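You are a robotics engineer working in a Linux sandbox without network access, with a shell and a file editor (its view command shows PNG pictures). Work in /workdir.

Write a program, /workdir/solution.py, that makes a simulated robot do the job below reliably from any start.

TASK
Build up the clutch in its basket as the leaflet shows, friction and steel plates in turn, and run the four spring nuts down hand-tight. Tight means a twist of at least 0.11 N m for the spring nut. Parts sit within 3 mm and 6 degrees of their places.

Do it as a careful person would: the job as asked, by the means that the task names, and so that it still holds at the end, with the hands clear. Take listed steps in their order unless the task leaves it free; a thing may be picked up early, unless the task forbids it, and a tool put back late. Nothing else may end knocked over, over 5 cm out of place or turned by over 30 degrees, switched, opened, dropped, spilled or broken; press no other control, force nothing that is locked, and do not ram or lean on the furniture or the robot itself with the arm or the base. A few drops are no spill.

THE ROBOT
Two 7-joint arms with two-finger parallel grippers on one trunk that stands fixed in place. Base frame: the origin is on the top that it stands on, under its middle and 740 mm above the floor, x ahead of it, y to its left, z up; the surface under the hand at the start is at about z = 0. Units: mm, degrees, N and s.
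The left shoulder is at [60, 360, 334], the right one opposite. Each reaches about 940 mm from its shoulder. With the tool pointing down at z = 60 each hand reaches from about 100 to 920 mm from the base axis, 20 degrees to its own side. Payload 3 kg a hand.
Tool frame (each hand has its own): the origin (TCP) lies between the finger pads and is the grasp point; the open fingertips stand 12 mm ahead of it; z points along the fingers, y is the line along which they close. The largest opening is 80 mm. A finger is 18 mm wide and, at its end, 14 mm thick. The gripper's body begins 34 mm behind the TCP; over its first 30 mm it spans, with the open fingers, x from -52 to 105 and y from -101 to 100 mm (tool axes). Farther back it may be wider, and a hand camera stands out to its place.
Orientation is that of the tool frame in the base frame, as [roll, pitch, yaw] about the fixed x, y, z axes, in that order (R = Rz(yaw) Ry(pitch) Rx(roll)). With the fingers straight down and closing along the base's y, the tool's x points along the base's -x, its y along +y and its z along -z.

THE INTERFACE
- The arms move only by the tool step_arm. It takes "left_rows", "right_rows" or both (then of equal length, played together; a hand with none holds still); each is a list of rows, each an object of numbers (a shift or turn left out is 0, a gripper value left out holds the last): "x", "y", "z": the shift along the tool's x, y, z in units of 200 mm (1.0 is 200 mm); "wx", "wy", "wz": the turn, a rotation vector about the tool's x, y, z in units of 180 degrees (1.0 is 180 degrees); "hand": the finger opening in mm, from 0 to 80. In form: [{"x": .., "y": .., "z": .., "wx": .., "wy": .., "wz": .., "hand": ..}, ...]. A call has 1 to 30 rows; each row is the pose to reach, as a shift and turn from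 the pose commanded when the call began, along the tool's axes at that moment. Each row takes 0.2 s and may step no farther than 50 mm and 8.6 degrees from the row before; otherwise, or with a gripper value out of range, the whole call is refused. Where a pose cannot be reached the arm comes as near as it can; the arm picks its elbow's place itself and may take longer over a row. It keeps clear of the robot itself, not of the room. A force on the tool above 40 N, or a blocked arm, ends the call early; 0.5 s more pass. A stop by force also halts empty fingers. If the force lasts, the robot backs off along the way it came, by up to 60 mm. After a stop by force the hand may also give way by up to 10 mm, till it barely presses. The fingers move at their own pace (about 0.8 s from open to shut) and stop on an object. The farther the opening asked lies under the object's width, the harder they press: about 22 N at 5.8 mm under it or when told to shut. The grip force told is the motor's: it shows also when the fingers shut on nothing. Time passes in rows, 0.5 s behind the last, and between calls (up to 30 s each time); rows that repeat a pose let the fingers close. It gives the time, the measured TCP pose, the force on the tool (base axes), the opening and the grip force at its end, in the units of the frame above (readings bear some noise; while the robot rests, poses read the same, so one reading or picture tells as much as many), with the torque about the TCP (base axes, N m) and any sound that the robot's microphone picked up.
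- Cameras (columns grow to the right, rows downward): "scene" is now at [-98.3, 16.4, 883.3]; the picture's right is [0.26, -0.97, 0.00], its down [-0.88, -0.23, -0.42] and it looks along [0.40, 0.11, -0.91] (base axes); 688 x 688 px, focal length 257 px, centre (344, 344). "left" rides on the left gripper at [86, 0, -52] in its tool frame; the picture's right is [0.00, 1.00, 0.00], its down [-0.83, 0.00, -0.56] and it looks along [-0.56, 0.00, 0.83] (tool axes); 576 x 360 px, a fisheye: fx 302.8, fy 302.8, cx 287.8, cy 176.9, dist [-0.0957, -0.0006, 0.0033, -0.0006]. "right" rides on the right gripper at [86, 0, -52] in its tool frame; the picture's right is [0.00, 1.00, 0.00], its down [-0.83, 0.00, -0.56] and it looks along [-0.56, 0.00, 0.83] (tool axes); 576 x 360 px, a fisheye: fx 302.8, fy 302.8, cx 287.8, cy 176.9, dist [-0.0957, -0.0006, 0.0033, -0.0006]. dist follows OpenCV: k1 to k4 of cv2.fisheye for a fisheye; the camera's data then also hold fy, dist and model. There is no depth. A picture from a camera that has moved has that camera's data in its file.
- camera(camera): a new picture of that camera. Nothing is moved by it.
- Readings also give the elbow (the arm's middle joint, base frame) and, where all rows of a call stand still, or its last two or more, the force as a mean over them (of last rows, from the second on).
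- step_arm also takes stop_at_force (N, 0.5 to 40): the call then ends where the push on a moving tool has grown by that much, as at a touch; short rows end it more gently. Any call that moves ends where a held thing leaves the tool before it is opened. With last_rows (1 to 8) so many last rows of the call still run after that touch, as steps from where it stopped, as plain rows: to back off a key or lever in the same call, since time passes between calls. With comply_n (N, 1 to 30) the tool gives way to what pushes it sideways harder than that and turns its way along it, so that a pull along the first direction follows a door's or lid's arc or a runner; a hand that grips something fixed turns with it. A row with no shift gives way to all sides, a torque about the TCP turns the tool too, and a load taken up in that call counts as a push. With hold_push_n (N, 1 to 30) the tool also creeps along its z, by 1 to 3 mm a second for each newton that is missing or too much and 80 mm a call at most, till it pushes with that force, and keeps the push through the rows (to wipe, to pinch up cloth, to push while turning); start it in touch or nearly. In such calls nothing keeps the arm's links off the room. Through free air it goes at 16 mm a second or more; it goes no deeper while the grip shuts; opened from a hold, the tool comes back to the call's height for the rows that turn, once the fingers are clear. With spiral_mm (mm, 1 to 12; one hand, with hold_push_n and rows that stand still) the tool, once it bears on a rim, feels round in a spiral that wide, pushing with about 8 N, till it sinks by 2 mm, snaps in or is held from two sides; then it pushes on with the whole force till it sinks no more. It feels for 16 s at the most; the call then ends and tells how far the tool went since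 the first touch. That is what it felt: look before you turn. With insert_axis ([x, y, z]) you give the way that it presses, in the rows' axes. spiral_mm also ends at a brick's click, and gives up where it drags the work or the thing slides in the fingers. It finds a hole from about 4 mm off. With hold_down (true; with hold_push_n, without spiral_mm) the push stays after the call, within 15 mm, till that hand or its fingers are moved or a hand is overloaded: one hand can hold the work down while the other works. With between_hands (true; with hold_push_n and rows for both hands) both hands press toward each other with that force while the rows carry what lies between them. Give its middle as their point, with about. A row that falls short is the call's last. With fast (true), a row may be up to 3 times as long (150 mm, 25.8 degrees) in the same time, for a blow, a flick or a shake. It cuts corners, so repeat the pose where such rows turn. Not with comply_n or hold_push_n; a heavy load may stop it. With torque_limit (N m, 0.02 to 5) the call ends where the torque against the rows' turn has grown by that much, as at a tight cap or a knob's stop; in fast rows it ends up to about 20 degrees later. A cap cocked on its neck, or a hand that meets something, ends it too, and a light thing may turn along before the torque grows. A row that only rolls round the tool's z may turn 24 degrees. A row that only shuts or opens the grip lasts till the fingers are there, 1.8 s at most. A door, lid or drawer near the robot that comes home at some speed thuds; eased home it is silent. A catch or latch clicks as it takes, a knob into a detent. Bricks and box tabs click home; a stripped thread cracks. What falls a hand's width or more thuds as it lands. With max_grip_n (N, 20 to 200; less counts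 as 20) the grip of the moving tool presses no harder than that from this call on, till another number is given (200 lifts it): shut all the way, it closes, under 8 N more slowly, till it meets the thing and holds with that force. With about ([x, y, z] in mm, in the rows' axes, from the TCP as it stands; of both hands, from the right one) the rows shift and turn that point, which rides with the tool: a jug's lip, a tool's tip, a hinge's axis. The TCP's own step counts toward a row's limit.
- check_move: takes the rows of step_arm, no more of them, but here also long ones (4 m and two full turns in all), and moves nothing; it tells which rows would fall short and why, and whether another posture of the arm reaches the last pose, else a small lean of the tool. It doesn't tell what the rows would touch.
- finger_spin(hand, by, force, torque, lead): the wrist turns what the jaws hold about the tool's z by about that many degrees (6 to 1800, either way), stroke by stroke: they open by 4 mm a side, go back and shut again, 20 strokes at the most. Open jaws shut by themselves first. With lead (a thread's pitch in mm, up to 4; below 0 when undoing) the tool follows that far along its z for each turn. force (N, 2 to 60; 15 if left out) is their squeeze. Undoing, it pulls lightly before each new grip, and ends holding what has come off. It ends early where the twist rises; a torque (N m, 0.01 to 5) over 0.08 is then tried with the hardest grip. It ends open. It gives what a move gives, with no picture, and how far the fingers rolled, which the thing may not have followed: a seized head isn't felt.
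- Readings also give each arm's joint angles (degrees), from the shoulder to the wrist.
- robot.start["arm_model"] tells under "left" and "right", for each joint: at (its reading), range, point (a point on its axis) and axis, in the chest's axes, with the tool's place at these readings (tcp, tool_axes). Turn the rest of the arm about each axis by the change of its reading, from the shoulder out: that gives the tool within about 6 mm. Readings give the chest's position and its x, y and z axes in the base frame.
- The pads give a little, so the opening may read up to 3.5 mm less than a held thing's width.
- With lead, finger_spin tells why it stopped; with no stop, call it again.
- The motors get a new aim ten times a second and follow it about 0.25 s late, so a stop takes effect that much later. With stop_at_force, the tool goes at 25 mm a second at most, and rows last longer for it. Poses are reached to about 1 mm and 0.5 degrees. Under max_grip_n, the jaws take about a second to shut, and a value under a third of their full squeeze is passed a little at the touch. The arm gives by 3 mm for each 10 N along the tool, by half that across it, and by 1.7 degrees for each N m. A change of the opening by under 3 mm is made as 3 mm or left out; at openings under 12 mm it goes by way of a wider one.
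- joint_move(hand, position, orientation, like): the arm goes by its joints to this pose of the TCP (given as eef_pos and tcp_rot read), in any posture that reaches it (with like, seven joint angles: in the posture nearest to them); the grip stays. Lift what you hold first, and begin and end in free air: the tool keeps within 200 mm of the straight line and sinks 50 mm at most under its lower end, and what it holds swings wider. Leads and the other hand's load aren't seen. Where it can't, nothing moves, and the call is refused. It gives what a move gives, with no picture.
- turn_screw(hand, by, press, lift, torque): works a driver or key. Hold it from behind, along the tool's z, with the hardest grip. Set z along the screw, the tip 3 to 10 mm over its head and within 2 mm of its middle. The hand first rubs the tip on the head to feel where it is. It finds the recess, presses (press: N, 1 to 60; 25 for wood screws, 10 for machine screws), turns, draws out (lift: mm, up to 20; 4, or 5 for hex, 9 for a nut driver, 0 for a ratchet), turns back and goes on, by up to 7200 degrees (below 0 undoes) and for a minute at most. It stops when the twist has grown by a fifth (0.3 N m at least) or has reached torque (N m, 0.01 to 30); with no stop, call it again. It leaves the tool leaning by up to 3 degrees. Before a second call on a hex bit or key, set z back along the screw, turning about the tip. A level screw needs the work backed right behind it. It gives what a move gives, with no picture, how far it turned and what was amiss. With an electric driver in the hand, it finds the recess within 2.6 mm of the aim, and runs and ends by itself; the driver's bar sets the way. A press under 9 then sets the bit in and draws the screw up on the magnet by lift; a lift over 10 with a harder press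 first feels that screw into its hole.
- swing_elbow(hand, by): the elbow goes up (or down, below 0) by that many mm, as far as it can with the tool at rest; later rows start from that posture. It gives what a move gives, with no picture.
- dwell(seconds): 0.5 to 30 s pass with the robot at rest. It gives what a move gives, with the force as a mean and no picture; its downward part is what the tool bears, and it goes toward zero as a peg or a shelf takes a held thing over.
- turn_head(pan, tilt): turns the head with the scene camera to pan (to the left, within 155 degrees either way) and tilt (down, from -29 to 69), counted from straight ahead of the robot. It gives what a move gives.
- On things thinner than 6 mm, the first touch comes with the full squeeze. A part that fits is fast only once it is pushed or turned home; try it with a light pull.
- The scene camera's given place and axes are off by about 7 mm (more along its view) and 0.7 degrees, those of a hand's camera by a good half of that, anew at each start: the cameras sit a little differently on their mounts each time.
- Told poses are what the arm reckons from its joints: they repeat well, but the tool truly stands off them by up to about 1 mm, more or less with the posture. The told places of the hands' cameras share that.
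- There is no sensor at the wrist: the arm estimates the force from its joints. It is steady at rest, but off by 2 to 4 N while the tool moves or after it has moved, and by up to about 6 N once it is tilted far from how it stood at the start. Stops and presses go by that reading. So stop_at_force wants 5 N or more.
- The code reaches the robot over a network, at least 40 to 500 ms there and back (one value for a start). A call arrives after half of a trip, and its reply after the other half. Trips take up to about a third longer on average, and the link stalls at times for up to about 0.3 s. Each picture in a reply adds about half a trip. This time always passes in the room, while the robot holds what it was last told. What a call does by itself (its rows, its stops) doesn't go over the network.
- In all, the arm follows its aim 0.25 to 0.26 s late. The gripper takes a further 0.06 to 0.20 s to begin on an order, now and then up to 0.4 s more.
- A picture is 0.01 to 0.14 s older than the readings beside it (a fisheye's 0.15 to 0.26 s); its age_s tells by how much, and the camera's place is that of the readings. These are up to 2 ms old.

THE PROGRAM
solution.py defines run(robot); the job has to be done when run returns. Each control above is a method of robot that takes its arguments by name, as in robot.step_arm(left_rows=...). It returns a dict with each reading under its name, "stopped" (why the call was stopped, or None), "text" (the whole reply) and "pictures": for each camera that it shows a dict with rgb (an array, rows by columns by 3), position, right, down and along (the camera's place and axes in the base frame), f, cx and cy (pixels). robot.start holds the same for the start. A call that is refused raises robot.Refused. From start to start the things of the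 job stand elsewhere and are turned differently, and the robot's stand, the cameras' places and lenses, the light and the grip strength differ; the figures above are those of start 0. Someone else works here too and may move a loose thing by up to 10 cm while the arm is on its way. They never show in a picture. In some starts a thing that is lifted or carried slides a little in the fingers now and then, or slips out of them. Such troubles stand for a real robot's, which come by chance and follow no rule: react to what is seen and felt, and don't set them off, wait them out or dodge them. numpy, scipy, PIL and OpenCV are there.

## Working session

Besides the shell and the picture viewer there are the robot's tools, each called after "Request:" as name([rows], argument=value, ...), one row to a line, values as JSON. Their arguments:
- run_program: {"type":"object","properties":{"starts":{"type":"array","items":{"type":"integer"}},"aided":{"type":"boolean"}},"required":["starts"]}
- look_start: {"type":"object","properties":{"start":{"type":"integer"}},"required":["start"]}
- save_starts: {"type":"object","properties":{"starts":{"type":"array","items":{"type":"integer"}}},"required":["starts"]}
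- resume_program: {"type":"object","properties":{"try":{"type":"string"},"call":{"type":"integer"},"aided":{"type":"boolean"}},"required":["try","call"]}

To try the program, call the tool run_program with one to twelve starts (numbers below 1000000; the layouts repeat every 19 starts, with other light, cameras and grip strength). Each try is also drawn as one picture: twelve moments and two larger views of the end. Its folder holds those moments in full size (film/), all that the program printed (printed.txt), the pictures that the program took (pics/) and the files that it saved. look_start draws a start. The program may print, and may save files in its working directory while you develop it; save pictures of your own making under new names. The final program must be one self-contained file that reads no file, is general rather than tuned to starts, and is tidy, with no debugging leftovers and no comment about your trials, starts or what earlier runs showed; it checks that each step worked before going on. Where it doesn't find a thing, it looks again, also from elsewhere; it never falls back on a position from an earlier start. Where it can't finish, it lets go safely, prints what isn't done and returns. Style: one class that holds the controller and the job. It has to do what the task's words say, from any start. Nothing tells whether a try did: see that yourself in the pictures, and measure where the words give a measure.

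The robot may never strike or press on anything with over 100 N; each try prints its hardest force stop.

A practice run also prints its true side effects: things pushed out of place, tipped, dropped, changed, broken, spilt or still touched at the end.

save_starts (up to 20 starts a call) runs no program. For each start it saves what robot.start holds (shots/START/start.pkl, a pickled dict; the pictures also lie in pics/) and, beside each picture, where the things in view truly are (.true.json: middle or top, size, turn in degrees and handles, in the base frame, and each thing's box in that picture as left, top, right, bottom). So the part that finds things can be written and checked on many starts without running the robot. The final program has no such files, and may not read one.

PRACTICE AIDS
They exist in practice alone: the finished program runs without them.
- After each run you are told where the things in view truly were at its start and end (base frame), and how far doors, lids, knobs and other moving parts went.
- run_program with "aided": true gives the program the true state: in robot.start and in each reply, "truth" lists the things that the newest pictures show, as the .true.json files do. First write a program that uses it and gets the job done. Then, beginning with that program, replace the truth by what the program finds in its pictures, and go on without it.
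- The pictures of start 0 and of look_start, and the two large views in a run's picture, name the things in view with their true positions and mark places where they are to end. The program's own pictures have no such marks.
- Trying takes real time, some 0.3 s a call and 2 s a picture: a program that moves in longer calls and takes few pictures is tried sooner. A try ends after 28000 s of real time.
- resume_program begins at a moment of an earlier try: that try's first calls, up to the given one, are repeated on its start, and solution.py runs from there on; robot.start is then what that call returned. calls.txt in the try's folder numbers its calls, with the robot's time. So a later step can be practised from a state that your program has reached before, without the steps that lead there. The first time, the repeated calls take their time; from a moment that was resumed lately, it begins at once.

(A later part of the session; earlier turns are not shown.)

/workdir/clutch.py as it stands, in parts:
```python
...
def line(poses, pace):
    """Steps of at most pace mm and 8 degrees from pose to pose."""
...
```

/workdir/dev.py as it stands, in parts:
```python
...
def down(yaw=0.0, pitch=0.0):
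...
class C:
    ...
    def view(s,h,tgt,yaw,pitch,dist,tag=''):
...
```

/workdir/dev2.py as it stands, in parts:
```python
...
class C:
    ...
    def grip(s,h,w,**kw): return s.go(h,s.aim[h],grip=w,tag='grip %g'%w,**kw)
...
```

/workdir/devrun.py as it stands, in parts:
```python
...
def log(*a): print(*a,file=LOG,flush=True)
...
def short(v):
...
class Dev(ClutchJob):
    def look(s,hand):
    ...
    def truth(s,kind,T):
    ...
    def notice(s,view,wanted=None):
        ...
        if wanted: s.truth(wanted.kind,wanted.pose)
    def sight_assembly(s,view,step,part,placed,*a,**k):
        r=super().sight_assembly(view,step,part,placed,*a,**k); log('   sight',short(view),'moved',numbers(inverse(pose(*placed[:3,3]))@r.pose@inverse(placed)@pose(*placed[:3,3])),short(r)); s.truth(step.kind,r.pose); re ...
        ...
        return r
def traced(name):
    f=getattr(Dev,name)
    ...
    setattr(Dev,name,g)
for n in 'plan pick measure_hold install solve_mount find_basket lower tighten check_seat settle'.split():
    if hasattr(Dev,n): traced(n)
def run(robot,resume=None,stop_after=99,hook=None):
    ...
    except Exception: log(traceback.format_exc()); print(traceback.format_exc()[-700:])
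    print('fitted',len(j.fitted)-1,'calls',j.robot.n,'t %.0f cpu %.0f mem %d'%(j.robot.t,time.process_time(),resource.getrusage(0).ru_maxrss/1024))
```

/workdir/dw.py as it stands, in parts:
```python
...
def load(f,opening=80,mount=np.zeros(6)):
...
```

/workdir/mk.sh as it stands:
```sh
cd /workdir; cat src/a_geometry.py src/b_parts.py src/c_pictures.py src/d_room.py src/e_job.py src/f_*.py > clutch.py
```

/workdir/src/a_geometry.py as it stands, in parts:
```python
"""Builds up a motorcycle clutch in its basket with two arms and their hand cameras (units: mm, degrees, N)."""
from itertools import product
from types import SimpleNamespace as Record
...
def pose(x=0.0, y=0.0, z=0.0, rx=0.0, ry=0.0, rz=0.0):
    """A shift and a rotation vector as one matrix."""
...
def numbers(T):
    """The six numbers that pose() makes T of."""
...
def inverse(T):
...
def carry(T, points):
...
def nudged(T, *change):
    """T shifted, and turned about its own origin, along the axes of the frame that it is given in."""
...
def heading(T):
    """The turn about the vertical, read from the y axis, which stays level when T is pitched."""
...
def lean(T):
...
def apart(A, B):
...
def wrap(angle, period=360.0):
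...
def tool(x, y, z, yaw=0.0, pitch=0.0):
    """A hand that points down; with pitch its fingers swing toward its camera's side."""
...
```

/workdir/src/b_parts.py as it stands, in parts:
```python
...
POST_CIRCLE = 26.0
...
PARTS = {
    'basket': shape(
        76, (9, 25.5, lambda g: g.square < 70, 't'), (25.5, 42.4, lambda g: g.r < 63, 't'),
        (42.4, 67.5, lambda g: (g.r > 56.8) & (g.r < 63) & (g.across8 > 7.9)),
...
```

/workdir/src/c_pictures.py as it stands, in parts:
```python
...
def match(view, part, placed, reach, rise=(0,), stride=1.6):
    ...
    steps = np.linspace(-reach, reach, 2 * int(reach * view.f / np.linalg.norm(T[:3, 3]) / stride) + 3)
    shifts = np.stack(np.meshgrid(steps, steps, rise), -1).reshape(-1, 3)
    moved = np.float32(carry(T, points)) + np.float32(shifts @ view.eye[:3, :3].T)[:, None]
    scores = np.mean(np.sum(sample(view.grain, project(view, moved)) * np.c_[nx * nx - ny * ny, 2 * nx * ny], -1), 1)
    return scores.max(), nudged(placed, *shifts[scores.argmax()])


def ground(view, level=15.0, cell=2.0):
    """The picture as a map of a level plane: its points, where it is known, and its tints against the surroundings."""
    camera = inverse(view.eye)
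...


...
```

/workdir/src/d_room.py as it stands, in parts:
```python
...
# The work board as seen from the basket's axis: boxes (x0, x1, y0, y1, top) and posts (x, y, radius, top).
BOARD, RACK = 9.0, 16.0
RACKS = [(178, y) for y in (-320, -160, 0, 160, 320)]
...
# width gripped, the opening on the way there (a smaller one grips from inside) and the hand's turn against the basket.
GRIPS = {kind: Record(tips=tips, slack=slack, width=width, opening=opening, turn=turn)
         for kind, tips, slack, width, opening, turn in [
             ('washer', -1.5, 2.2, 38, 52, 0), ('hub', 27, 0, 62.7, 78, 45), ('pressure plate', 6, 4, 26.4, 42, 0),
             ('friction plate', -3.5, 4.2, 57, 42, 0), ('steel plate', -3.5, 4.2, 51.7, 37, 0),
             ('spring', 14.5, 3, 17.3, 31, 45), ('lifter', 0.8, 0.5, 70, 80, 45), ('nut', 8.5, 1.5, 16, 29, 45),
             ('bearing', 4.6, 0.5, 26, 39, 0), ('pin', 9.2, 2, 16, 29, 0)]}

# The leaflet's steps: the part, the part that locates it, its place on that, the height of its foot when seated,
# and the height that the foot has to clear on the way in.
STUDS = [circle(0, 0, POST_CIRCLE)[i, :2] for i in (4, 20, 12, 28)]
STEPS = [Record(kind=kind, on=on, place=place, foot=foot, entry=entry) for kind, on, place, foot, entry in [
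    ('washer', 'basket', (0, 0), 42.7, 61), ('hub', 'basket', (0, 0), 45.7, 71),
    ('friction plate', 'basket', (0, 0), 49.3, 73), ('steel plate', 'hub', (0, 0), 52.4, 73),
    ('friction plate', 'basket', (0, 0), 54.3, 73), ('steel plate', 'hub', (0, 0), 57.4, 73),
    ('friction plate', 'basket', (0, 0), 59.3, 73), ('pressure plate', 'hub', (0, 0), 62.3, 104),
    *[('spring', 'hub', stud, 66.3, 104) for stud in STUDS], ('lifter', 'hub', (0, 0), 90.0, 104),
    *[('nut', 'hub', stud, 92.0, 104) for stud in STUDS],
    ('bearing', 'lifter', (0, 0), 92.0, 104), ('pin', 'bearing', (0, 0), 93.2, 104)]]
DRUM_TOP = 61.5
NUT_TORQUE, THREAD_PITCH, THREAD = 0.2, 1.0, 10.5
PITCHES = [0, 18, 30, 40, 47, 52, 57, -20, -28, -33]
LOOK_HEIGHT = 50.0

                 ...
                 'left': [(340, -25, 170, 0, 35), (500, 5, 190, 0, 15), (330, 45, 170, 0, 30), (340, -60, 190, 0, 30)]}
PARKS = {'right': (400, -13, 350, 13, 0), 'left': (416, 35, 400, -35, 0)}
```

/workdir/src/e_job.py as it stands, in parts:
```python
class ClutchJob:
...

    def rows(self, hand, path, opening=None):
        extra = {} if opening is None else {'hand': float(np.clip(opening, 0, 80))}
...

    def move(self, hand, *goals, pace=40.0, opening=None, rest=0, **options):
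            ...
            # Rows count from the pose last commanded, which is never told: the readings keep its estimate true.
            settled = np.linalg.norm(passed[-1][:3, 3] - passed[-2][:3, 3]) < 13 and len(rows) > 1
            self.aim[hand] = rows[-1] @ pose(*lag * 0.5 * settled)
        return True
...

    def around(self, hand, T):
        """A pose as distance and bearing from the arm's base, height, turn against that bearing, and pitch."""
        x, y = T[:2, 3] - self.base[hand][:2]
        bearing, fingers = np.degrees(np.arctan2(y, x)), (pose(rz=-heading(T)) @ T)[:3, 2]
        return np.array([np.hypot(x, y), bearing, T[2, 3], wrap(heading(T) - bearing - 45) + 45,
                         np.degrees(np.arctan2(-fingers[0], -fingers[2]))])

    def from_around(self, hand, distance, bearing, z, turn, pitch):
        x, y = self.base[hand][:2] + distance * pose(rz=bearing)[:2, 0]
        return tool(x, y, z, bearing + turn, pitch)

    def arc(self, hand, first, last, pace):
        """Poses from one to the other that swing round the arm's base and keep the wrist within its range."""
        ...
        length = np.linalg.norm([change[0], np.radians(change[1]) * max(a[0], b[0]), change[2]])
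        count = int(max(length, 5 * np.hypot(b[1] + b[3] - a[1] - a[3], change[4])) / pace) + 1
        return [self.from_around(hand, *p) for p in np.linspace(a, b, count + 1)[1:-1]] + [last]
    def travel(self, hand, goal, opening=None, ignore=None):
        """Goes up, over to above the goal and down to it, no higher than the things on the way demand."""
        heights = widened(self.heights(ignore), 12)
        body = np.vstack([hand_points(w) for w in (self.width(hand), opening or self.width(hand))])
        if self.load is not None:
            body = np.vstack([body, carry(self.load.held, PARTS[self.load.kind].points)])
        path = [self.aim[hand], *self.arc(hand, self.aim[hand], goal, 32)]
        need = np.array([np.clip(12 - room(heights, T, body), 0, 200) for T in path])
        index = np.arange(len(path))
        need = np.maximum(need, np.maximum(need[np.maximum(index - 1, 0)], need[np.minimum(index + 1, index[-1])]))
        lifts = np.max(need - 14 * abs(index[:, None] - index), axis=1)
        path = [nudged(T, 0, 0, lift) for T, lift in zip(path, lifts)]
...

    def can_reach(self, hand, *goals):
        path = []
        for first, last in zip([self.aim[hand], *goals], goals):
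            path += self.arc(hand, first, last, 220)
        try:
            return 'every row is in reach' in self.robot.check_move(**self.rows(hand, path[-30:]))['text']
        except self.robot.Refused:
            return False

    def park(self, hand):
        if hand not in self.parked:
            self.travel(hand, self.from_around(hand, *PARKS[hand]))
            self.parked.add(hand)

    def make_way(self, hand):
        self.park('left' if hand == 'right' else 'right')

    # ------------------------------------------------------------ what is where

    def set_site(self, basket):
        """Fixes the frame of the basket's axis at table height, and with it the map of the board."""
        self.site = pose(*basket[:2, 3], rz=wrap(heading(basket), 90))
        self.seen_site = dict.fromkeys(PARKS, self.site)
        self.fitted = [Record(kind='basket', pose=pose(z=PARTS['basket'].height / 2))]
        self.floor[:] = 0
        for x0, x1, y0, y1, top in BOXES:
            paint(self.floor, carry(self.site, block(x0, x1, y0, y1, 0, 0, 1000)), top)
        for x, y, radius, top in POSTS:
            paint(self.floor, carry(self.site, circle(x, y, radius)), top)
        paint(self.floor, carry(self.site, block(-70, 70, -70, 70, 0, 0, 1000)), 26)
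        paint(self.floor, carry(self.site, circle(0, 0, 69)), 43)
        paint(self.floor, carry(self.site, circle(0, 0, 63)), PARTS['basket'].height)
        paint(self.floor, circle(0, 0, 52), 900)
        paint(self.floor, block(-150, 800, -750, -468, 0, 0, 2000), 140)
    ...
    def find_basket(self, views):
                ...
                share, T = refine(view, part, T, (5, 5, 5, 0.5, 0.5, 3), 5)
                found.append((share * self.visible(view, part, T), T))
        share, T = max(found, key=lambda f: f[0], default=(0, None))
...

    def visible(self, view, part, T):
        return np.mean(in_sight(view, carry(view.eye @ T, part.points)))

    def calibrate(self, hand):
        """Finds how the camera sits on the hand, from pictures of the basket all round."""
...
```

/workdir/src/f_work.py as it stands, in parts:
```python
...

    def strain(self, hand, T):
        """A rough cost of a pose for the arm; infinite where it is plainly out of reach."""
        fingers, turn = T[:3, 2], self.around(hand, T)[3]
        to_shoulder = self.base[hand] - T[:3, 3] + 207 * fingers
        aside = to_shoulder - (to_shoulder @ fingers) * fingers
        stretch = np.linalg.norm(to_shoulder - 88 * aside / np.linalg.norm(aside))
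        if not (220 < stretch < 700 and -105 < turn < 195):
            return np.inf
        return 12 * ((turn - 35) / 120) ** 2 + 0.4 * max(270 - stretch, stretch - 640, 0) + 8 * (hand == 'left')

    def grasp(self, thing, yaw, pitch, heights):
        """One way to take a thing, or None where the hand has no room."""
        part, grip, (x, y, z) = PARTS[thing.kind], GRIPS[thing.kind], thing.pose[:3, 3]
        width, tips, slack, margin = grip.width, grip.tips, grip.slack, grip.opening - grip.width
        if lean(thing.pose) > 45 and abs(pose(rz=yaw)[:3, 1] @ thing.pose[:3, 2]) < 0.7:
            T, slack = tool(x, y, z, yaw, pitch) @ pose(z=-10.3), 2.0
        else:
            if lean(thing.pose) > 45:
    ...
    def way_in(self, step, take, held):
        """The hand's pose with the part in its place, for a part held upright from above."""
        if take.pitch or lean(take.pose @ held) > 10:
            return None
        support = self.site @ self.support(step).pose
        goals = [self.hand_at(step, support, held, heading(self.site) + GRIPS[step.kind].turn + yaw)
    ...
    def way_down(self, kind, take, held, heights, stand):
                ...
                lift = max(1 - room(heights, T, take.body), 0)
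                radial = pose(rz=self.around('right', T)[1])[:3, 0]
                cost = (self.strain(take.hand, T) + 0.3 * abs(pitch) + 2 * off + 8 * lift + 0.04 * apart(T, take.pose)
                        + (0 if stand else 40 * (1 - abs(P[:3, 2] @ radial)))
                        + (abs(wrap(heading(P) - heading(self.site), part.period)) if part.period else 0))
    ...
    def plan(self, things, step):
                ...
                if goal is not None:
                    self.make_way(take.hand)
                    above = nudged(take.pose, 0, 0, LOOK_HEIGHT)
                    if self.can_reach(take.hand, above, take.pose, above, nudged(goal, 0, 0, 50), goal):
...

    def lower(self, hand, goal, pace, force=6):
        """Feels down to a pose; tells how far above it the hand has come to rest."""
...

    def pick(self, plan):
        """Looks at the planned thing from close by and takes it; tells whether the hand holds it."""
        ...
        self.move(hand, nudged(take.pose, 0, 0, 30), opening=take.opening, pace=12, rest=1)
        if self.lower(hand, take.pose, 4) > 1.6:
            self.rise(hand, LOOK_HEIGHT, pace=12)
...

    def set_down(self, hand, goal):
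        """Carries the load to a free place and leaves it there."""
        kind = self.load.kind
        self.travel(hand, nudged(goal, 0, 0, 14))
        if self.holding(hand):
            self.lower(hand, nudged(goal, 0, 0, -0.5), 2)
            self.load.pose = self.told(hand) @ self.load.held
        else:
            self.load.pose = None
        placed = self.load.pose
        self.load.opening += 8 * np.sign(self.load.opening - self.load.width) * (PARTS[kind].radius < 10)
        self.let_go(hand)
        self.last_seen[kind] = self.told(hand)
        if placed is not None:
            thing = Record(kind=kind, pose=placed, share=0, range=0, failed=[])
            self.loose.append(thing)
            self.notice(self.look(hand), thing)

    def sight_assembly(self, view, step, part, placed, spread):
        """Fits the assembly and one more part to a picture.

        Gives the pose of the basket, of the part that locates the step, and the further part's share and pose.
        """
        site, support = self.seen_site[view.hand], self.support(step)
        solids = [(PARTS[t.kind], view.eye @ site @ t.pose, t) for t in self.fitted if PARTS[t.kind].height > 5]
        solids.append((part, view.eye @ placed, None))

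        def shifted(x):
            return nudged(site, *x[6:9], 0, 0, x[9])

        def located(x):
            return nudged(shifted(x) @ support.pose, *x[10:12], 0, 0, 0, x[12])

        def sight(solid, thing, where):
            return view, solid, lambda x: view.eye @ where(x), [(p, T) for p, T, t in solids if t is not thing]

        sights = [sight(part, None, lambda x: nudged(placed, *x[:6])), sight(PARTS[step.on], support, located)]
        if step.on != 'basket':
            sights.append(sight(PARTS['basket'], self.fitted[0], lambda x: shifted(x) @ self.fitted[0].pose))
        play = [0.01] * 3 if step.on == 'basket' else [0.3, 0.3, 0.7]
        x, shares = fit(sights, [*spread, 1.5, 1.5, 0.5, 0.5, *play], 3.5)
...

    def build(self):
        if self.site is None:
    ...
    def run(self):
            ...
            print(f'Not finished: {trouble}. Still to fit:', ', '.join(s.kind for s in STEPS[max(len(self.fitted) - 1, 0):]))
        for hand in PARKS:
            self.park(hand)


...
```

```bash
cd /workdir; grep -av "#[0-9]* t[0-9]* \(swing\|joint\).* w [0-9. ]*$" runs/023_start0/log.txt | cut -c1-300
```

```text
start r t0 [537  66 135  70   0] [  5  33  61 127 -43  44 -40] [ 260 -272  577]
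start l t0 [416  35 400 -35   0] [-44 -26   8 135   4  71 -38] [ 22 306 654]
go r t142 [633  51  80  39   0] [ 13  45  41 106 -41  45 -14] [ 309 -248  513]
go r t145 [538  66 130  25   0] [ 12  28  53 128 -36  40   0] [ 235 -255  589]
   #69 t148 step_a r [410.6, 365.5, 93.8] F [1.1, -1.1, -0.4] M [0.33, -0.16, 0.21] w 77.7 0.1   {'right hand out of reach, approached as far as the arm can': 'row 9 (row 9: the arm is stretched; short by 6.0 mm and 0.0 degrees)'}
go r t148 [806  64  94  26   0] [ 56  82  35  25 -35  78 -20] [203 -67 314]
go r t151 [538  66 129  70   0] [ 16  26  49 128 -33  39 -47] [ 224 -249  594]
go r t156 [288  34  80  -4   0] [-21  -6  66 174  34  10 -19] [  89 -291  652]
go r t160 [538  66 130 -21   0] [ 12  28  52 128 -36  40  45] [ 236 -255  589]
go r t164 [447  34  80  -4 -28] [ -14   22   37  142 -131   10  118] [ 245 -354  603]
go r t168 [413  25  60  64  52] [  2  36  39 126 -57  83  -8] [ 297 -301  551]
go r t172 [302  62  80  -2   0] [-48   6 101 171 -30  11  23] [ 131 -318  650]
go r t175 [538  66 130  69   0] [  6  34  60 127 -44  44 -40] [ 262 -269  574]
park r t182 [401 -13 349  13   0] [-135   43  130  141  -33   73   15] [ -20 -530  601]
   #78 t183 swing_ r [450.8, -450.1, 349.0] F [0.6, 1.2, 0.8] M [-0.07, -0.01, 0.1] w 77.7 0.1   {'right hand out of reach, approached as far as the arm can': 'row 1'}
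  swing r t183 [401 -13 349  13   0] [-156   32  147  142  -18   66    2] [ -20 -445  639]
  joint r t189 [401 -13 349  13   0] [ -8 -26  -4 143  -2  64 -12] [  -8 -356  653]
go r t195 [631  51  78  39   0] [ 32  37  19 108 -19  38 -27] [ 259 -202  539]
   #81 t196 swing_ r [458.2, 129.7, 78.1] F [0.9, 0.1, -0.6] M [0.0, -0.1, 0.24] w 77.7 0.0   {'right hand out of reach, approached as far as the arm can': 'row 1'}
  swing r t196 [631  51  78  39   0] [ 46  35   5 108  -5  37 -36] [ 229 -176  545]
go r t199 [537  66 130  25   0] [ 54  17  11 130  -6  34 -21] [ 146 -213  613]
   #83 t200 swing_ r [282.0, 129.1, 130.1] F [0.6, 0.5, 0.2] M [-0.11, -0.17, 0.25] w 77.7 0.1   {'right hand out of reach, approached as far as the arm can': 'row 1'}
  swing r t200 [537  66 130  25   0] [ 54  17  11 130  -6  34 -21] [ 146 -213  613]
   #84 t203 step_a r [410.4, 366.0, 92.3] F [0.0, -0.6, -0.8] M [-0.08, -0.21, 0.32] w 77.7 0.1   {'right hand out of reach, approached as far as the arm can': 'row 9 (row 9: the arm is stretched; short by 6.0 mm and 0.0 degrees)'}
go r t203 [806  64  92  26   0] [ 63  80   7  24  -7  76 -25] [201 -67 311]
   #85 t204 swing_ r [410.4, 365.9, 92.5] F [-0.6, -0.6, 0.6] M [-0.05, -0.15, 0.29] w 77.7 0.0   {'right hand out of reach, approached as far as the arm can': 'row 1'}
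  swing r t204 [806  64  92  26   0] [ 62  77   6  29  -6  74 -24] [203 -67 326]
go r t207 [537  66 130  69   0] [ 50  17  15 130  -8  34 -64] [ 152 -215  612]
   #87 t208 swing_ r [282.1, 129.5, 129.9] F [0.5, 0.4, 0.7] M [-0.11, -0.06, 0.4] w 77.7 0.1   {'right hand out of reach, approached as far as the arm can': 'row 1'}
  swing r t208 [537  66 130  70   0] [ 50  17  15 130  -8  34 -64] [ 153 -215  612]
go r t214 [288  34  80  -4   0] [ 89  -6 -66 174 -34  10  26] [ 135 -362  652]
   #89 t215 swing_ r [299.2, -199.8, 80.1] F [1.5, 0.4, 1.2] M [-0.09, 0.07, 0.16] w 77.7 0.0   {'right hand out of reach, approached as far as the arm can': 'row 1'}
  swing r t215 [288  34  80  -4   0] [ 89  -6 -66 174 -34  10  26] [ 135 -362  652]
go r t219 [538  66 130 -21   0] [111  24 -45 128  29  38   1] [  48 -169  598]
   #91 t220 swing_ r [283.3, 130.0, 130.0] F [0.5, 1.7, 1.7] M [-0.23, -0.15, 0.21] w 77.7 0.1   {'right hand out of reach, approached as far as the arm can': 'row 1'}
  swing r t220 [538  65 130 -20   0] [103  21 -37 129  22  36   5] [  68 -177  604]
go r t223 [445  34  80  -4 -28] [ 19  21  21 159  23 -28 -16] [ 225 -272  601]
   #93 t224 swing_ r [429.0, -110.5, 80.5] F [-1.2, 1.9, 1.3] M [-0.24, -0.17, 0.07] w 77.7 0.1   {'right hand out of reach, approached as far as the arm can': 'row 1'}
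  swing r t224 [445  34  80  -4 -28] [ 19  21  21 159  23 -28 -16] [ 225 -272  601]
go r t229 [414  25  60  64  52] [ 54  29 -14 129 -34  65 -23] [ 207 -191  571]
   #95 t230 swing_ r [433.6, -182.2, 60.1] F [-0.3, -0.9, 0.3] M [-0.03, -0.01, 0.21] w 77.7 0.1   {'right hand out of reach, approached as far as the arm can': 'row 1'}
  swing r t230 [414  25  60  64  52] [ 54  29 -14 129 -34  65 -23] [ 207 -191  571]
go r t233 [302  63  80  -3   0] [ 58  -2   4 172   1  10   2] [  92 -296  653]
   #97 t234 swing_ r [199.7, -91.5, 79.5] F [0.5, -1.0, 1.1] M [0.09, 0.04, 0.22] w 77.7 0.0   {'right hand out of reach, approached as far as the arm can': 'row 1'}
  swing r t234 [302  62  80  -3   0] [ 58  -2   4 172   1  10   2] [  92 -296  653]
go r t238 [537  66 132  70   0] [ 57  17   9 130  -5  33 -66] [ 142 -212  613]
   #99 t239 swing_ r [281.2, 129.7, 131.6] F [0.0, 0.7, 0.9] M [-0.08, -0.21, 0.21] w 77.7 0.1   {'right hand out of reach, approached as far as the arm can': 'row 1'}
  swing r t239 [537  66 132  69   0] [ 57  17   9 130  -5  33 -66] [ 142 -212  613]
park r t245 [400 -13 349  13   0] [ 10 -29 -20 143 -11  64  -4] [ -18 -402  648]
  joint r t247 [400 -13 349  13   0] [ -8 -27  -4 143  -2  63 -12] [ -10 -356  653]
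go l t251 [293  28  80  59   0] [-76  -4  54 174  21   9  45] [131 367 653]
   other r t251 [400 -13 349  13   0] [ -8 -27  -4 143  -2  63 -11] [ -10 -356  653]
go l t255 [320 -46 128  46   0] [ -8 -23  66 168  45  30  16] [-23 273 638]
   other r t255 [400 -13 349  13   0] [ -8 -27  -4 143  -2  63 -11] [ -10 -356  653]
go l t260 [642 -71  79  41   0] [ 39  43  34 104 -34  43  62] [237 157 519]
   other r t260 [400 -13 349  13   0] [ -8 -27  -4 143  -2  63 -11] [ -10 -356  653]
go l t264 [321 -46 131   1   0] [  5 -18  49 169  31  26 -20] [ 10 302 652]
   other r t264 [400 -13 349  13   0] [ -8 -27  -4 143  -2  63 -11] [ -10 -356  653]
go l t271 [487 -85  79  40   0] [ 49  22  32 138 -28  26  59] [147 193 601]
   other r t271 [400 -13 349  13   0] [ -8 -27  -4 143  -2  63 -11] [ -10 -356  653]
   #109 t275 step_a l [107.5, -126.2, 279.0] F [2.7, -0.9, -0.7] M [0.01, 0.37, -0.14] w 80.1 0.1   {'left hand out of reach, approached as far as the arm can': 'row 1 (row 1: the arm would meet the other arm; short by 23.0 mm and 1.0 degrees)'}
go l t275 [489 -84 279  39   0] [ 40  -9  44 134   8  53  33] [ 31 309 655]
   other r t275 [400 -13 349  13   0] [ -8 -27  -4 143  -2  63 -11] [ -10 -356  653]
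   #110 t276 swing_ l [107.4, -126.2, 279.1] F [2.5, -0.9, -0.6] M [0.0, 0.35, -0.15] w 80.1 0.1   {'left hand out of reach, approached as far as the arm can': 'row 1'}
  swing l t276 [489 -84 279  39   0] [ 40  -9  44 134   8  52  33] [ 31 309 655]
   #111 t277 step_a l [107.2, -126.3, 285.4] F [2.0, 0.6, 0.7] M [0.07, 0.33, -0.02] w 80.1 0.1   {'left hand out of reach, approached as far as the arm can': 'row 1 (row 1: the arm would meet the other arm; short by 17.0 mm and 0.0 degrees)'}
park l t277 [489 -84 285  39   0] [ 40 -10  44 134   8  54  33] [ 29 312 656]
  joint l t278 [489 -85 286  39   0] [ 19 -15  63 133  17  55  27] [ -9 306 649]
```

```bash
cd /workdir; python3 - <<'E'
import cv2,numpy as np,json,pickle
ims=[]
for s in (0,3,7,12):
    st=pickle.load(open(f'shots/{s}/start.pkl','rb')); p=st['pictures']['scene']; im=np.ascontiguousarray(p['rgb'][:,:,::-1])
    def pr(P):
        d=np.array(P,float)-p['position']; z=d@p['along']; return (int(d@p['right']/z*p['f']+p['cx']),int(d@p['down']/z*p['f']+p['cy']))
    for x in (0,200,400,600,700,800):
        cv2.line(im,pr((x,-900,0)),pr((x,900,0)),(0,255,0),1)
    for y in (-900,-600,-300,0,300,600,900): cv2.line(im,pr((0,y,0)),pr((800,y,0)),(0,255,255),1)
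    ims.append(im[60:560])
cv2.imwrite('v/a.png',np.vstack([np.hstack(ims[:2]),np.hstack(ims[2:])]))
E
```

```text
(no output)
```

View /workdir/v/a.png

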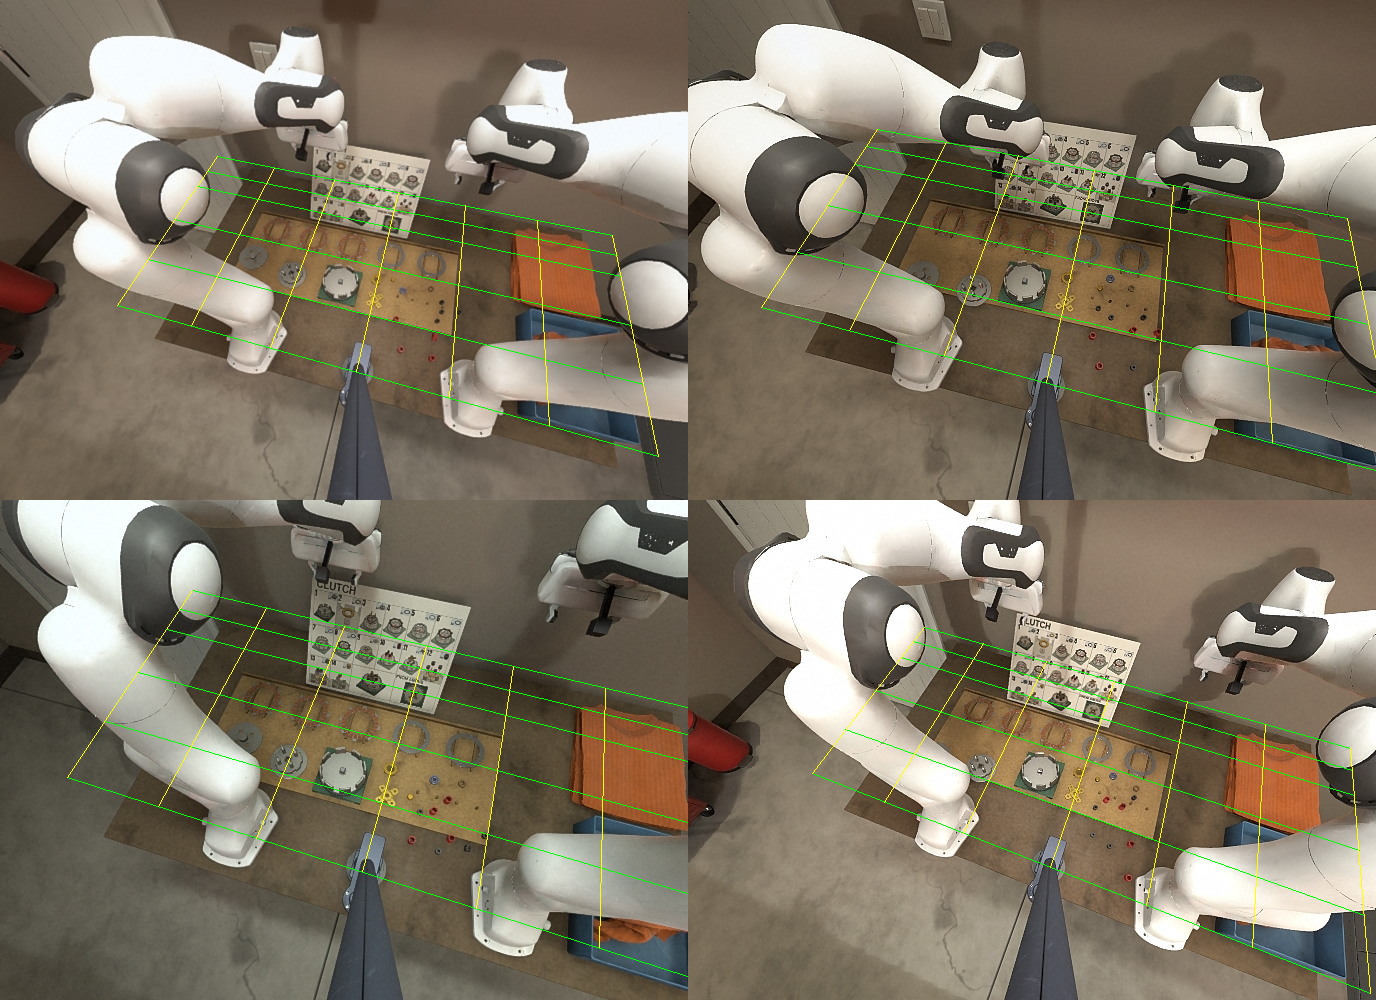

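```bash
cd /workdir; rm -f src/hand0.py; python3 - <<'E'
def edit(path,*pairs):
    s=open(path).read()
    for a,b in pairs:
        if isinstance(a,tuple):
            i=s.index(a[0]); k=s.index(a[1],i); s=s[:i]+b+s[k:]
        else:
            assert a in s,a
            s=s.replace(a,b)
    open(path,'w').write(s)
edit('src/c_pictures.py',(("    shifts = np.stack(np.meshgrid(steps, steps, rise)","def ground("),'''    shifts = np.stack(np.meshgrid(steps, steps, rise), -1).reshape(-1, 3)
    points, grain, scores = np.float32(carry(T, points)), np.c_[nx * nx - ny * ny, 2 * nx * ny], []
    for some in np.array_split(np.float32(shifts @ view.eye[:3, :3].T), len(shifts) // 400 + 1):
        scores.extend(np.mean(np.sum(sample(view.grain, project(view, points + some[:, None])) * grain, -1), 1))
    return max(scores), nudged(placed, *shifts[np.argmax(scores)])


'''))
edit('src/d_room.py',(("GRIPS = {","PITCHES = "),'''GRIPS = {kind: Record(tips=tips, slack=slack, width=width, opening=opening, turn=turn)
         for kind, tips, slack, width, opening, turn in [
             ('washer', -1.5, 2.2, 38, 52, 0), ('hub', 27, 0, 62.7, 78, 45), ('pressure plate', 6, 4, 26.4, 42, 0),
             ('friction plate', -3.5, 4.2, 57, 42, 0), ('steel plate', -3.5, 4.2, 51.7, 37, 0),
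             ('spring', 14.5, 3, 17.3, 31, 45), ('lifter', 0.8, 0.5, 70, 80, 45), ('nut', 7.5, 2.5, 16, 29, 45),
             ('bearing', 2.5, 2, 26, 39, 0), ('pin', 9.2, 2, 16, 29, 0)]}

# The leaflet's steps: the part, the part that locates it and its place on that, and three heights: of its foot when
# seated, of what the foot has to clear on the way in, and of what the fingertips would come down on.
STUDS = [circle(0, 0, POST_CIRCLE)[i, :2] for i in (4, 20, 12, 28)]
STEPS = [Record(kind=kind, on=on, place=place, foot=foot, entry=entry, ledge=ledge)
         for kind, on, place, foot, entry, ledge in [
             ('washer', 'basket', (0, 0), 43.2, 61, 42.6), ('hub', 'basket', (0, 0), 46.2, 71, 62),
             ('friction plate', 'basket', (0, 0), 49.6, 73, 62), ('steel plate', 'hub', (0, 0), 52.7, 73, 62),
             ('friction plate', 'basket', (0, 0), 54.5, 73, 62), ('steel plate', 'hub', (0, 0), 57.5, 73, 62),
             ('friction plate', 'basket', (0, 0), 59.3, 73, 62), ('pressure plate', 'hub', (0, 0), 62.3, 105, 66),
             *[('spring', 'hub', stud, 66.1, 105, 78) for stud in STUDS], ('lifter', 'hub', (0, 0), 90.2, 105, 66),
             *[('nut', 'hub', stud, 94.6, 105, 99.6) for stud in STUDS],
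             ('bearing', 'lifter', (0, 0), 94.6, 105, 99.6), ('pin', 'bearing', (0, 0), 95.8, 105, 103.5)]]
RINGS = 'friction plate', 'steel plate'
NUT_TORQUE, THREAD_PITCH, THREAD_LENGTH = 0.12, 1.0, 7.0
'''),("PARKS = {'right': (400, -13, 350, 13, 0), 'left': (416, 35, 400, -35, 0)}","PARKS = {'right': (400, -13, 350, 13, 0), 'left': (416, 35, 400, 35, 0)}\nMIRROR = {'right': 1, 'left': -1}"))
edit('src/e_job.py',
("            settled = np.linalg.norm(passed[-1][:3, 3] - passed[-2][:3, 3]) < 13 and len(rows) > 1\n",
 "            whole, last = (np.linalg.norm(T[:3, 3] - rows[-1][:3, 3]) for T in (passed[0], passed[-2]))\n            settled = whole > 3 and last < 13\n"),
(("    def around(self","    def arc("),'''    def around(self, hand, T):
        """A pose as distance and bearing from the arm's base, height, the wrist's turn from that bearing, and pitch."""
        x, y = T[:2, 3] - self.base[hand][:2]
        bearing, fingers = np.degrees(np.arctan2(y, x)), (pose(rz=-heading(T)) @ T)[:3, 2]
        return np.array([np.hypot(x, y), bearing, T[2, 3], wrap(MIRROR[hand] * (heading(T) - bearing) - 45) + 45,
                         np.degrees(np.arctan2(-fingers[0], -fingers[2]))])

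    def from_around(self, hand, distance, bearing, z, turn, pitch):
        x, y = self.base[hand][:2] + distance * pose(rz=bearing)[:2, 0]
        return tool(x, y, z, bearing + MIRROR[hand] * turn, pitch)

'''),
("        count = int(max(length, 5 * np.hypot(b[1] + b[3] - a[1] - a[3], change[4])) / pace) + 1","        count = int(max(length, 5 * np.hypot((b - a) @ [0, 1, 0, MIRROR[hand], 0], change[4])) / pace) + 1"),
("        heights = widened(self.heights(ignore), 12)\n","        heights = self.heights(ignore)\n        heights = widened(heights * (heights < TRUNK), 12)\n"),
(("    def can_reach(","    def make_way("),'''    def can_reach(self, hand, *goals):
        """Whether the arm can go through these poses, if need be after taking up a fresh posture."""
        self.make_way(hand)
        if np.abs(self.state[f'{hand}_joint angles'])[[2, 4]].max() > 55:
            self.park(hand)
        path = [T for first, last in zip([self.aim[hand], *goals], goals) for T in self.arc(hand, first, last, 200)]
        try:
            if 'every row is in reach' in self.robot.check_move(**self.rows(hand, path[-30:]))['text']:
                return True
        except self.robot.Refused:
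            pass
        if hand in self.parked:
            return False
        self.park(hand)
        return self.can_reach(hand, *goals)

    def park(self, hand):
        """Takes the hand out of the way and gives the arm its plain posture, with the elbow up."""
        if hand in self.parked:
            return
        home, (_, bearing, _, turn, _) = self.from_around(hand, *PARKS[hand]), PARKS[hand]
        if not self.travel(hand, home):
            self.rise(hand, max(230 - self.aim[hand][2, 3], 0), pace=20)
        if self.aim[hand][2, 3] > 150:
            angles = Rotation.from_matrix(home[:3, :3]).as_euler('xyz', degrees=True)
            with suppress(self.robot.Refused):
                self.obey(hand, self.robot.joint_move(hand=hand, position=home[:3, 3].tolist(), orientation=angles.tolist(),
                                                      like=[MIRROR[hand] * bearing, -25, 0, 140, 0, 65, -turn]))
        self.parked.add(hand)

'''),
("    def rows(self, hand, path",'''    def obey(self, hand, reply):
        """Takes over the reply to a call in which the robot chose the hand's way itself."""
        self.state = reply
        self.aim[hand] = self.told(hand)

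    def rows(self, hand, path'''),
("paint(self.floor, circle(0, 0, 52), 900)","paint(self.floor, circle(0, 0, 52), TRUNK)"),
("found.append((share * self.visible(view, part, T), T))","found.append((share * np.mean(in_sight(view, carry(view.eye @ T, part.points))), T))"),
(("    def visible(self","    def calibrate("),""),
)
edit('src/d_room.py',("BOARD, RACK = 9.0, 16.0","BOARD, RACK, TRUNK = 9.0, 16.0, 900.0"))
edit('src/a_geometry.py',("from itertools import product","from contextlib import suppress\nfrom itertools import product"))
edit('src/f_work.py',
(("    def strain(self","    def grasp("),'''    def strain(self, hand, T):
        """A rough cost of a pose for the arm; infinite where it is plainly out of reach."""
        fingers, turn = T[:3, 2], self.around(hand, T)[3]
        to_shoulder = self.base[hand] - T[:3, 3] + 207 * fingers
        aside = to_shoulder - (to_shoulder @ fingers) * fingers
        to_shoulder -= 88 * aside / np.linalg.norm(aside)
        stretch, level = np.linalg.norm(to_shoulder), np.hypot(*to_shoulder[:2])
        if not (215 < stretch < 700 and -105 < turn < 195):
            return np.inf
        forearm = np.arctan2(to_shoulder[2], level) + np.arccos((stretch ** 2 + 47600) / (786 * stretch))
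        wrist = 78 + np.degrees(np.arcsin(fingers[:2] @ to_shoulder[:2] / level) - forearm)
        if wrist < 5:
            return np.inf
        return (12 * ((turn - 35) / 120) ** 2 + 0.4 * max(260 - stretch, stretch - 640, 0) + max(18 - wrist, 0)
                + 14 * (hand == 'left'))

'''),
("        if take.pitch or lean(take.pose @ held) > 10:\n            return None\n        support = self.site @ self.support(step).pose",
 "        if take.pitch or lean(take.pose @ held) > 10 or step.kind == 'nut' and take.hand == 'left':\n            return None\n        support = self.seen_site[take.hand] @ self.support(step).pose"),
("+ (0 if stand else 40 * (1 - abs(P[:3, 2] @ radial)))","+ (0 if stand else 40 * (1 - (abs(outward) if kind == 'spring' else outward)))"),
("radial = pose(rz=self.around('right', T)[1])[:3, 0]","outward = P[:3, 2] @ pose(rz=self.around('right', T)[1])[:3, 0]"),
("                    self.make_way(take.hand)\n",""),
(("    def lower(self","    def pick("),'''    def lower(self, hand, *goals, pace=2, force=6):
        """Feels down to the last of the poses; tells how far above it the hand has come to rest."""
        self.move(hand, *goals, pace=pace, stop_at_force=force)
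        return self.told(hand)[2, 3] - goals[-1][2, 3]

    def holding(self, hand):
        return abs(self.width(hand) - self.load.width) < 3

    def let_go(self, hand, rise=LOOK_HEIGHT):
        self.set_fingers(hand, self.load.opening)
        self.load = None
        self.move(hand, nudged(self.aim[hand], 0, 0, 12), nudged(self.aim[hand], 0, 0, rise), pace=12, rest=1)

    def keeps_hold(self, hand):
        """Whether the load is still in the hand; if it has slipped out, looks for it below."""
        if self.load is not None and not self.holding(hand):
            self.last_seen[self.load.kind] = self.told(hand)
            self.load.opening = 80
            self.let_go(hand, max(150 - self.aim[hand][2, 3], 12))
            self.notice(self.look(hand))
        return self.load is not None

    def bring(self, hand, goal):
        """Carries the load to a pose, at the second go from a fresh posture; tells whether it has arrived."""
        for _ in range(2):
            arrived = self.travel(hand, goal)
            if not self.keeps_hold(hand) or arrived:
                return self.load is not None
            self.park(hand)
            if not self.keeps_hold(hand):
                break
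        return False

'''),
("self.lower(hand, take.pose, 4)","self.lower(hand, take.pose, pace=4)"),
(("    def set_down(self","    def build("),'''    def set_down(self, hand, goal):
        """Carries the load to a free place and leaves it there."""
        kind = self.load.kind
        if not self.bring(hand, nudged(goal, 0, 0, 14)):
            return
        gap = self.lower(hand, nudged(goal, 0, 0, -0.5))
        if not self.keeps_hold(hand) or gap > 2 and not self.state['stopped']:
            return
        thing = Record(kind=kind, pose=self.told(hand) @ self.load.held, share=0, range=0, failed=[])
        self.load.opening += 8 * (PARTS[kind].radius < 10)
        self.let_go(hand)
        self.last_seen[kind] = thing.pose
        self.loose.append(thing)
        self.notice(self.look(hand), thing)

    def sight_assembly(self, view, kind, placed, spread):
        """Fits one part and the assembly to a picture; brings the assembly up to date, gives the part's share and pose."""
        site = self.seen_site[view.hand]
        guides = [thing for thing in self.fitted if any(thing.kind == step.on for step in STEPS)]
        solids = [(PARTS[t.kind], view.eye @ site @ t.pose, t) for t in self.fitted] + [(PARTS[kind], view.eye @ placed, None)]

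        def shifted(x):
            return nudged(site, *x[6:9], 0, 0, x[9])

        def moved(x, i):
            return nudged(guides[i].pose, *x[10 + 3 * i:12 + 3 * i], 0, 0, 0, x[12 + 3 * i])

        def sight(kind, thing, where):
            return view, PARTS[kind], lambda x: view.eye @ where(x), [(p, T) for p, T, t in solids if t is not thing]

        sights = [sight(kind, None, lambda x: nudged(placed, *x[:6]))]
        sights += [sight(t.kind, t, lambda x, i=i: shifted(x) @ moved(x, i)) for i, t in enumerate(guides)]
        x, shares = fit(sights, [*spread, 1.5, 1.5, 0.4, 0.7] + [0.01] * 3 + [0.2, 0.2, 0.5] * (len(guides) - 1), 3.5)
        self.seen_site[view.hand] = shifted(x)
        for i, thing in enumerate(guides):
            thing.pose = moved(x, i)
        return Record(pose=nudged(placed, *x[:6]), share=shares[0], shares=shares)

    def insert(self, hand, step, goal):
        """Brings the load over its place, lines it up by eye and feels it in; tells whether it is down."""
        yaw, hover = heading(goal), step.entry + 4 - step.foot
        if not self.bring(hand, nudged(goal, 0, 0, 116 - step.foot)):
            return False
        for _ in range(3):
            self.move(hand, nudged(goal, 0, 0, hover), pace=5, stop_at_force=6, rest=1)
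            if not self.keeps_hold(hand):
                return False
            seen = self.sight_assembly(self.look(hand), step.kind, self.told(hand) @ self.load.held, (0.4, 0.3, 0.3, 0.5, 0.5, 0.7))
            self.load.held = inverse(self.told(hand)) @ seen.pose
            goal = self.hand_at(step, self.seen_site[hand] @ self.support(step).pose, self.load.held, yaw)
            rest = max(step.ledge + TIP - goal[2, 3], THREAD_LENGTH * (step.kind == 'nut'), 0)
            bottom = nudged(goal, 0, 0, rest - 2.5)
            gap = self.lower(hand, nudged(goal, 0, 0, hover - 1.5), bottom, force=8) - 2.5
            if gap > 1.8 and self.holding(hand):
                gap = self.lower(hand, bottom, pace=1, force=13) - 2.5
            if gap > 1.8 and self.holding(hand):
                self.obey(hand, self.robot.step_arm(**self.rows(hand, [self.aim[hand]] * 3), hold_push_n=8, spiral_mm=2.5))
                gap = self.told(hand)[2, 3] - goal[2, 3] - rest
            if gap <= 1.8:
                return True
        self.rise(hand, 116 - step.foot - gap - rest, pace=8)
        return False

    def tighten(self, hand):
        """Runs the held nut down until the twist rises, then pulls it up with the hardest grip."""
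        rolled = 0
        for _ in range(12):
            self.obey(hand, self.robot.finger_spin(hand=hand, by=720, torque=NUT_TORQUE, lead=THREAD_PITCH))
            rolled += self.state['fingers rolled']
            if self.state['stopped'] and self.state['fingers rolled'] < 100 or rolled > 3300:
                break
        self.obey(hand, self.robot.finger_spin(hand=hand, by=150, force=60, torque=2 * NUT_TORQUE))
        return rolled

    def check_seat(self, hand, step):
        """Looks whether the part just let go of sits in its place, and if so books it."""
        seat = self.seat(step, self.seen_site[hand] @ self.support(step).pose)
        seen = self.sight_assembly(self.look(hand), step.kind, seat, (0.8, 0.8, 1.5, 1.5, 1.5, 2))
        there = inverse(self.seen_site[hand]) @ seen.pose
        self.fitted.append(Record(kind=step.kind, pose=pose(*there[:2, 3], step.foot + PARTS[step.kind].height / 2, rz=heading(there))))
        return True

    def install(self, hand, step, goal):
        if self.insert(hand, step, goal):
            if step.kind == 'nut':
                self.tighten(hand)
            self.let_go(hand, max(135 - self.aim[hand][2, 3], 30))
            self.check_seat(hand, step)

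    # ------------------------------------------------------------ the job

    def work_on(self, step):
        """One go at a step: fits its part, or at least brings that nearer."""
        things = self.search(step.kind)
        if not things:
            raise RuntimeError(f'no {step.kind} is to be found')
        plan = self.plan(things, step)
        if plan is None:
            plan = self.plan([t for t in self.loose if any(0 < apart(t.pose, wanted.pose) < 70 for wanted in things)], None)
        if plan is None:
            raise RuntimeError(f'no {step.kind} can be taken')
        if not self.pick(plan):
            return
        if plan.aim == 'fit':
            self.install(plan.hand, step, plan.goal)
        else:
            self.set_down(plan.hand, plan.goal)
        if self.keeps_hold(plan.hand):
            self.set_down(plan.hand, self.load.pose)
        if self.load is not None:
            raise RuntimeError(f'the {self.load.kind} cannot be put down')

'''),
("        for hand in PARKS:\n            self.park(hand)\n","""        if self.load is not None:
            hand = self.load.hand
            self.lower(hand, nudged(self.aim[hand], 0, 0, TIP - self.aim[hand][2, 3]), pace=4)
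            self.let_go(hand)
        for hand in PARKS:
            self.park(hand)
"""),
)
s=open('devrun.py').read()
a=s.index("    def sight_assembly"); b=s.index("def traced")
s=s[:a]+'''    def sight_assembly(s,view,kind,placed,*a,**k):
        r=super().sight_assembly(view,kind,placed,*a,**k); S=s.seen_site[view.hand]
        log('   sight',short(view),'moved',np.round(numbers(inverse(pose(*placed[:3,3]))@r.pose@inverse(placed)@pose(*placed[:3,3])),1),short(r.pose),r.shares,'site %.1f %.1f %.1f %.1f'%(*S[:3,3],heading(S)),*['%s %.1f %.1f %.1f'%(t.kind,*t.pose[:2,3],wrap(heading(t.pose),90)) for t in s.fitted if t.kind in('hub','lifter')]); s.truth(kind,r.pose); return r
    def park(s,hand):
        if hand not in s.parked: log('   park',hand,np.round(s.state[hand+'_joint angles']))
        super().park(hand)
'''+s[b:]
s=s.replace("'plan pick measure_hold install solve_mount find_basket lower tighten check_seat settle'","'plan pick measure_hold insert solve_mount find_basket lower tighten check_seat settle'")
s=s.replace("    print('fitted'","    if getattr(j.robot,'truth',None): log('END',[(t['name'],t['centre'],t['yaw'],t['tilt']) for t in j.robot.truth])\n    print('fitted'")
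open('devrun.py','w').write(s)
E
sh mk.sh; cat u7.py | head -40; timeout 500 python3 u7.py 2>&1 | tail -60 | cut -c1-260
```

```text
from u4 import *
# offline planner check on every layout's true places
class R:
    Refused=KeyError
for s in range(19):
    j=job_for(s); j.set_site(pose(232 if s in(7,18) else 282,130,35.2)); j.make_way=lambda h:None; j.can_reach=lambda *a:True
    for n,p,y,t in [a for a in TR[s] if a[0] in PARTS]: j.loose.append(Record(kind=n,pose=pose(*p,rz=y)@pose(ry=t) if not t else pose(*p,rz=0 if p[1]>-295 else 90)@pose(ry=-90),failed=[],range=1,share=1))
    out=[]; t0=time.process_time()
    for st in STEPS:
        th=[t for t in j.loose if t.kind==st.kind]
        if th:
            p=j.plan(th,st)
            if p is None: out.append('NONE '+st.kind+str(th[0].pose[:2,3])); j.forget(th[0])
            else:
                if p.aim!='fit' or p.hand!='right': out.append('%s:%s%s/%d'%(st.kind[:4],p.hand[0],p.aim[0],p.pitch))
                j.forget(p.thing)
        j.fitted.append(Record(kind=st.kind,pose=j.seat(st,j.support(st).pose)))
    print(s,'%.1f'%(time.process_time()-t0),' '.join(out))
0 1.9 fric:lf/0 pres:ls/18 spri:lf/0 spri:lf/0 spri:rs/18 spri:rs/47 nut:rs/18 bear:lf/0
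1 2.5 fric:lf/0 pres:ls/18 spri:lf/0 spri:lf/0 spri:rs/18 spri:lf/0 nut:rs/18 pin:lf/0
2 2.3 fric:lf/0 pres:ls/40 spri:lf/0 spri:lf/0 spri:rs/18 spri:lf/0 nut:ls/0
3 2.3 fric:lf/0 pres:ls/40 spri:lf/0 spri:lf/0 spri:rs/18 spri:lf/0 nut:rs/18 pin:lf/0
4 1.9 fric:lf/0 pres:ls/18 spri:lf/0 spri:lf/0 spri:rs/18 spri:rs/47 nut:ls/0
5 2.4 fric:lf/0 pres:ls/30 spri:lf/0 spri:lf/0 spri:rs/18 spri:lf/0 pin:lf/0
6 2.5 fric:lf/0 pres:ls/30 spri:lf/0 spri:lf/0 spri:rs/30 spri:lf/0 nut:rl/-20 pin:lf/0
7 2.3 NONE friction plate[410. 450.] pres:ls/30 spri:rs/18 spri:rs/18 spri:ls/0 spri:lf/0 lift:ls/0 nut:ls/0 bear:ls/0 pin:rs/18
8 2.5 fric:lf/0 pres:ls/18 spri:lf/0 spri:lf/0 spri:rs/18 spri:lf/0 nut:rs/30
9 2.0 fric:lf/0 pres:ls/18 spri:lf/0 spri:lf/0 spri:ls/0 spri:rs/47 nut:rs/18 bear:lf/0 pin:lf/0
10 2.4 fric:lf/0 pres:ls/18 spri:lf/0 spri:lf/0 spri:rs/18 spri:lf/0 nut:rs/18 bear:lf/0
11 1.6 fric:lf/0 pres:ls/30 spri:lf/0 spri:lf/0 spri:rs/47 spri:rs/47 nut:ll/0 bear:lf/0
12 2.3 fric:lf/0 pres:ls/30 spri:lf/0 spri:lf/0 spri:rs/18 spri:lf/0
13 2.4 fric:lf/0 pres:rs/18 spri:lf/0 spri:lf/0 spri:rs/18 spri:lf/0 nut:ls/0 pin:lf/0
14 2.1 fric:lf/0 pres:ls/18 spri:lf/0 spri:lf/0 spri:rs/18 spri:lf/0 nut:rs/18 bear:lf/0 pin:lf/0
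15 2.5 fric:lf/0 pres:ls/30 spri:lf/0 spri:lf/0 spri:rs/18 spri:lf/0 nut:rs/18 nut:ls/0
16 2.5 fric:lf/0 pres:ls/40 spri:lf/0 spri:lf/0 spri:rs/30 spri:lf/0 nut:rs/18
17 1.6 fric:lf/0 pres:ls/40 spri:lf/0 spri:lf/0 spri:rs/47 spri:rs/47 nut:rs/18 pin:lf/0
18 1.7 NONE friction plate[410. 450.] pres:ls/40 spri:rs/18 spri:ls/0 spri:rs/47 spri:ll/0 lift:ls/0 nut:ls/0 pin:rs/18
```

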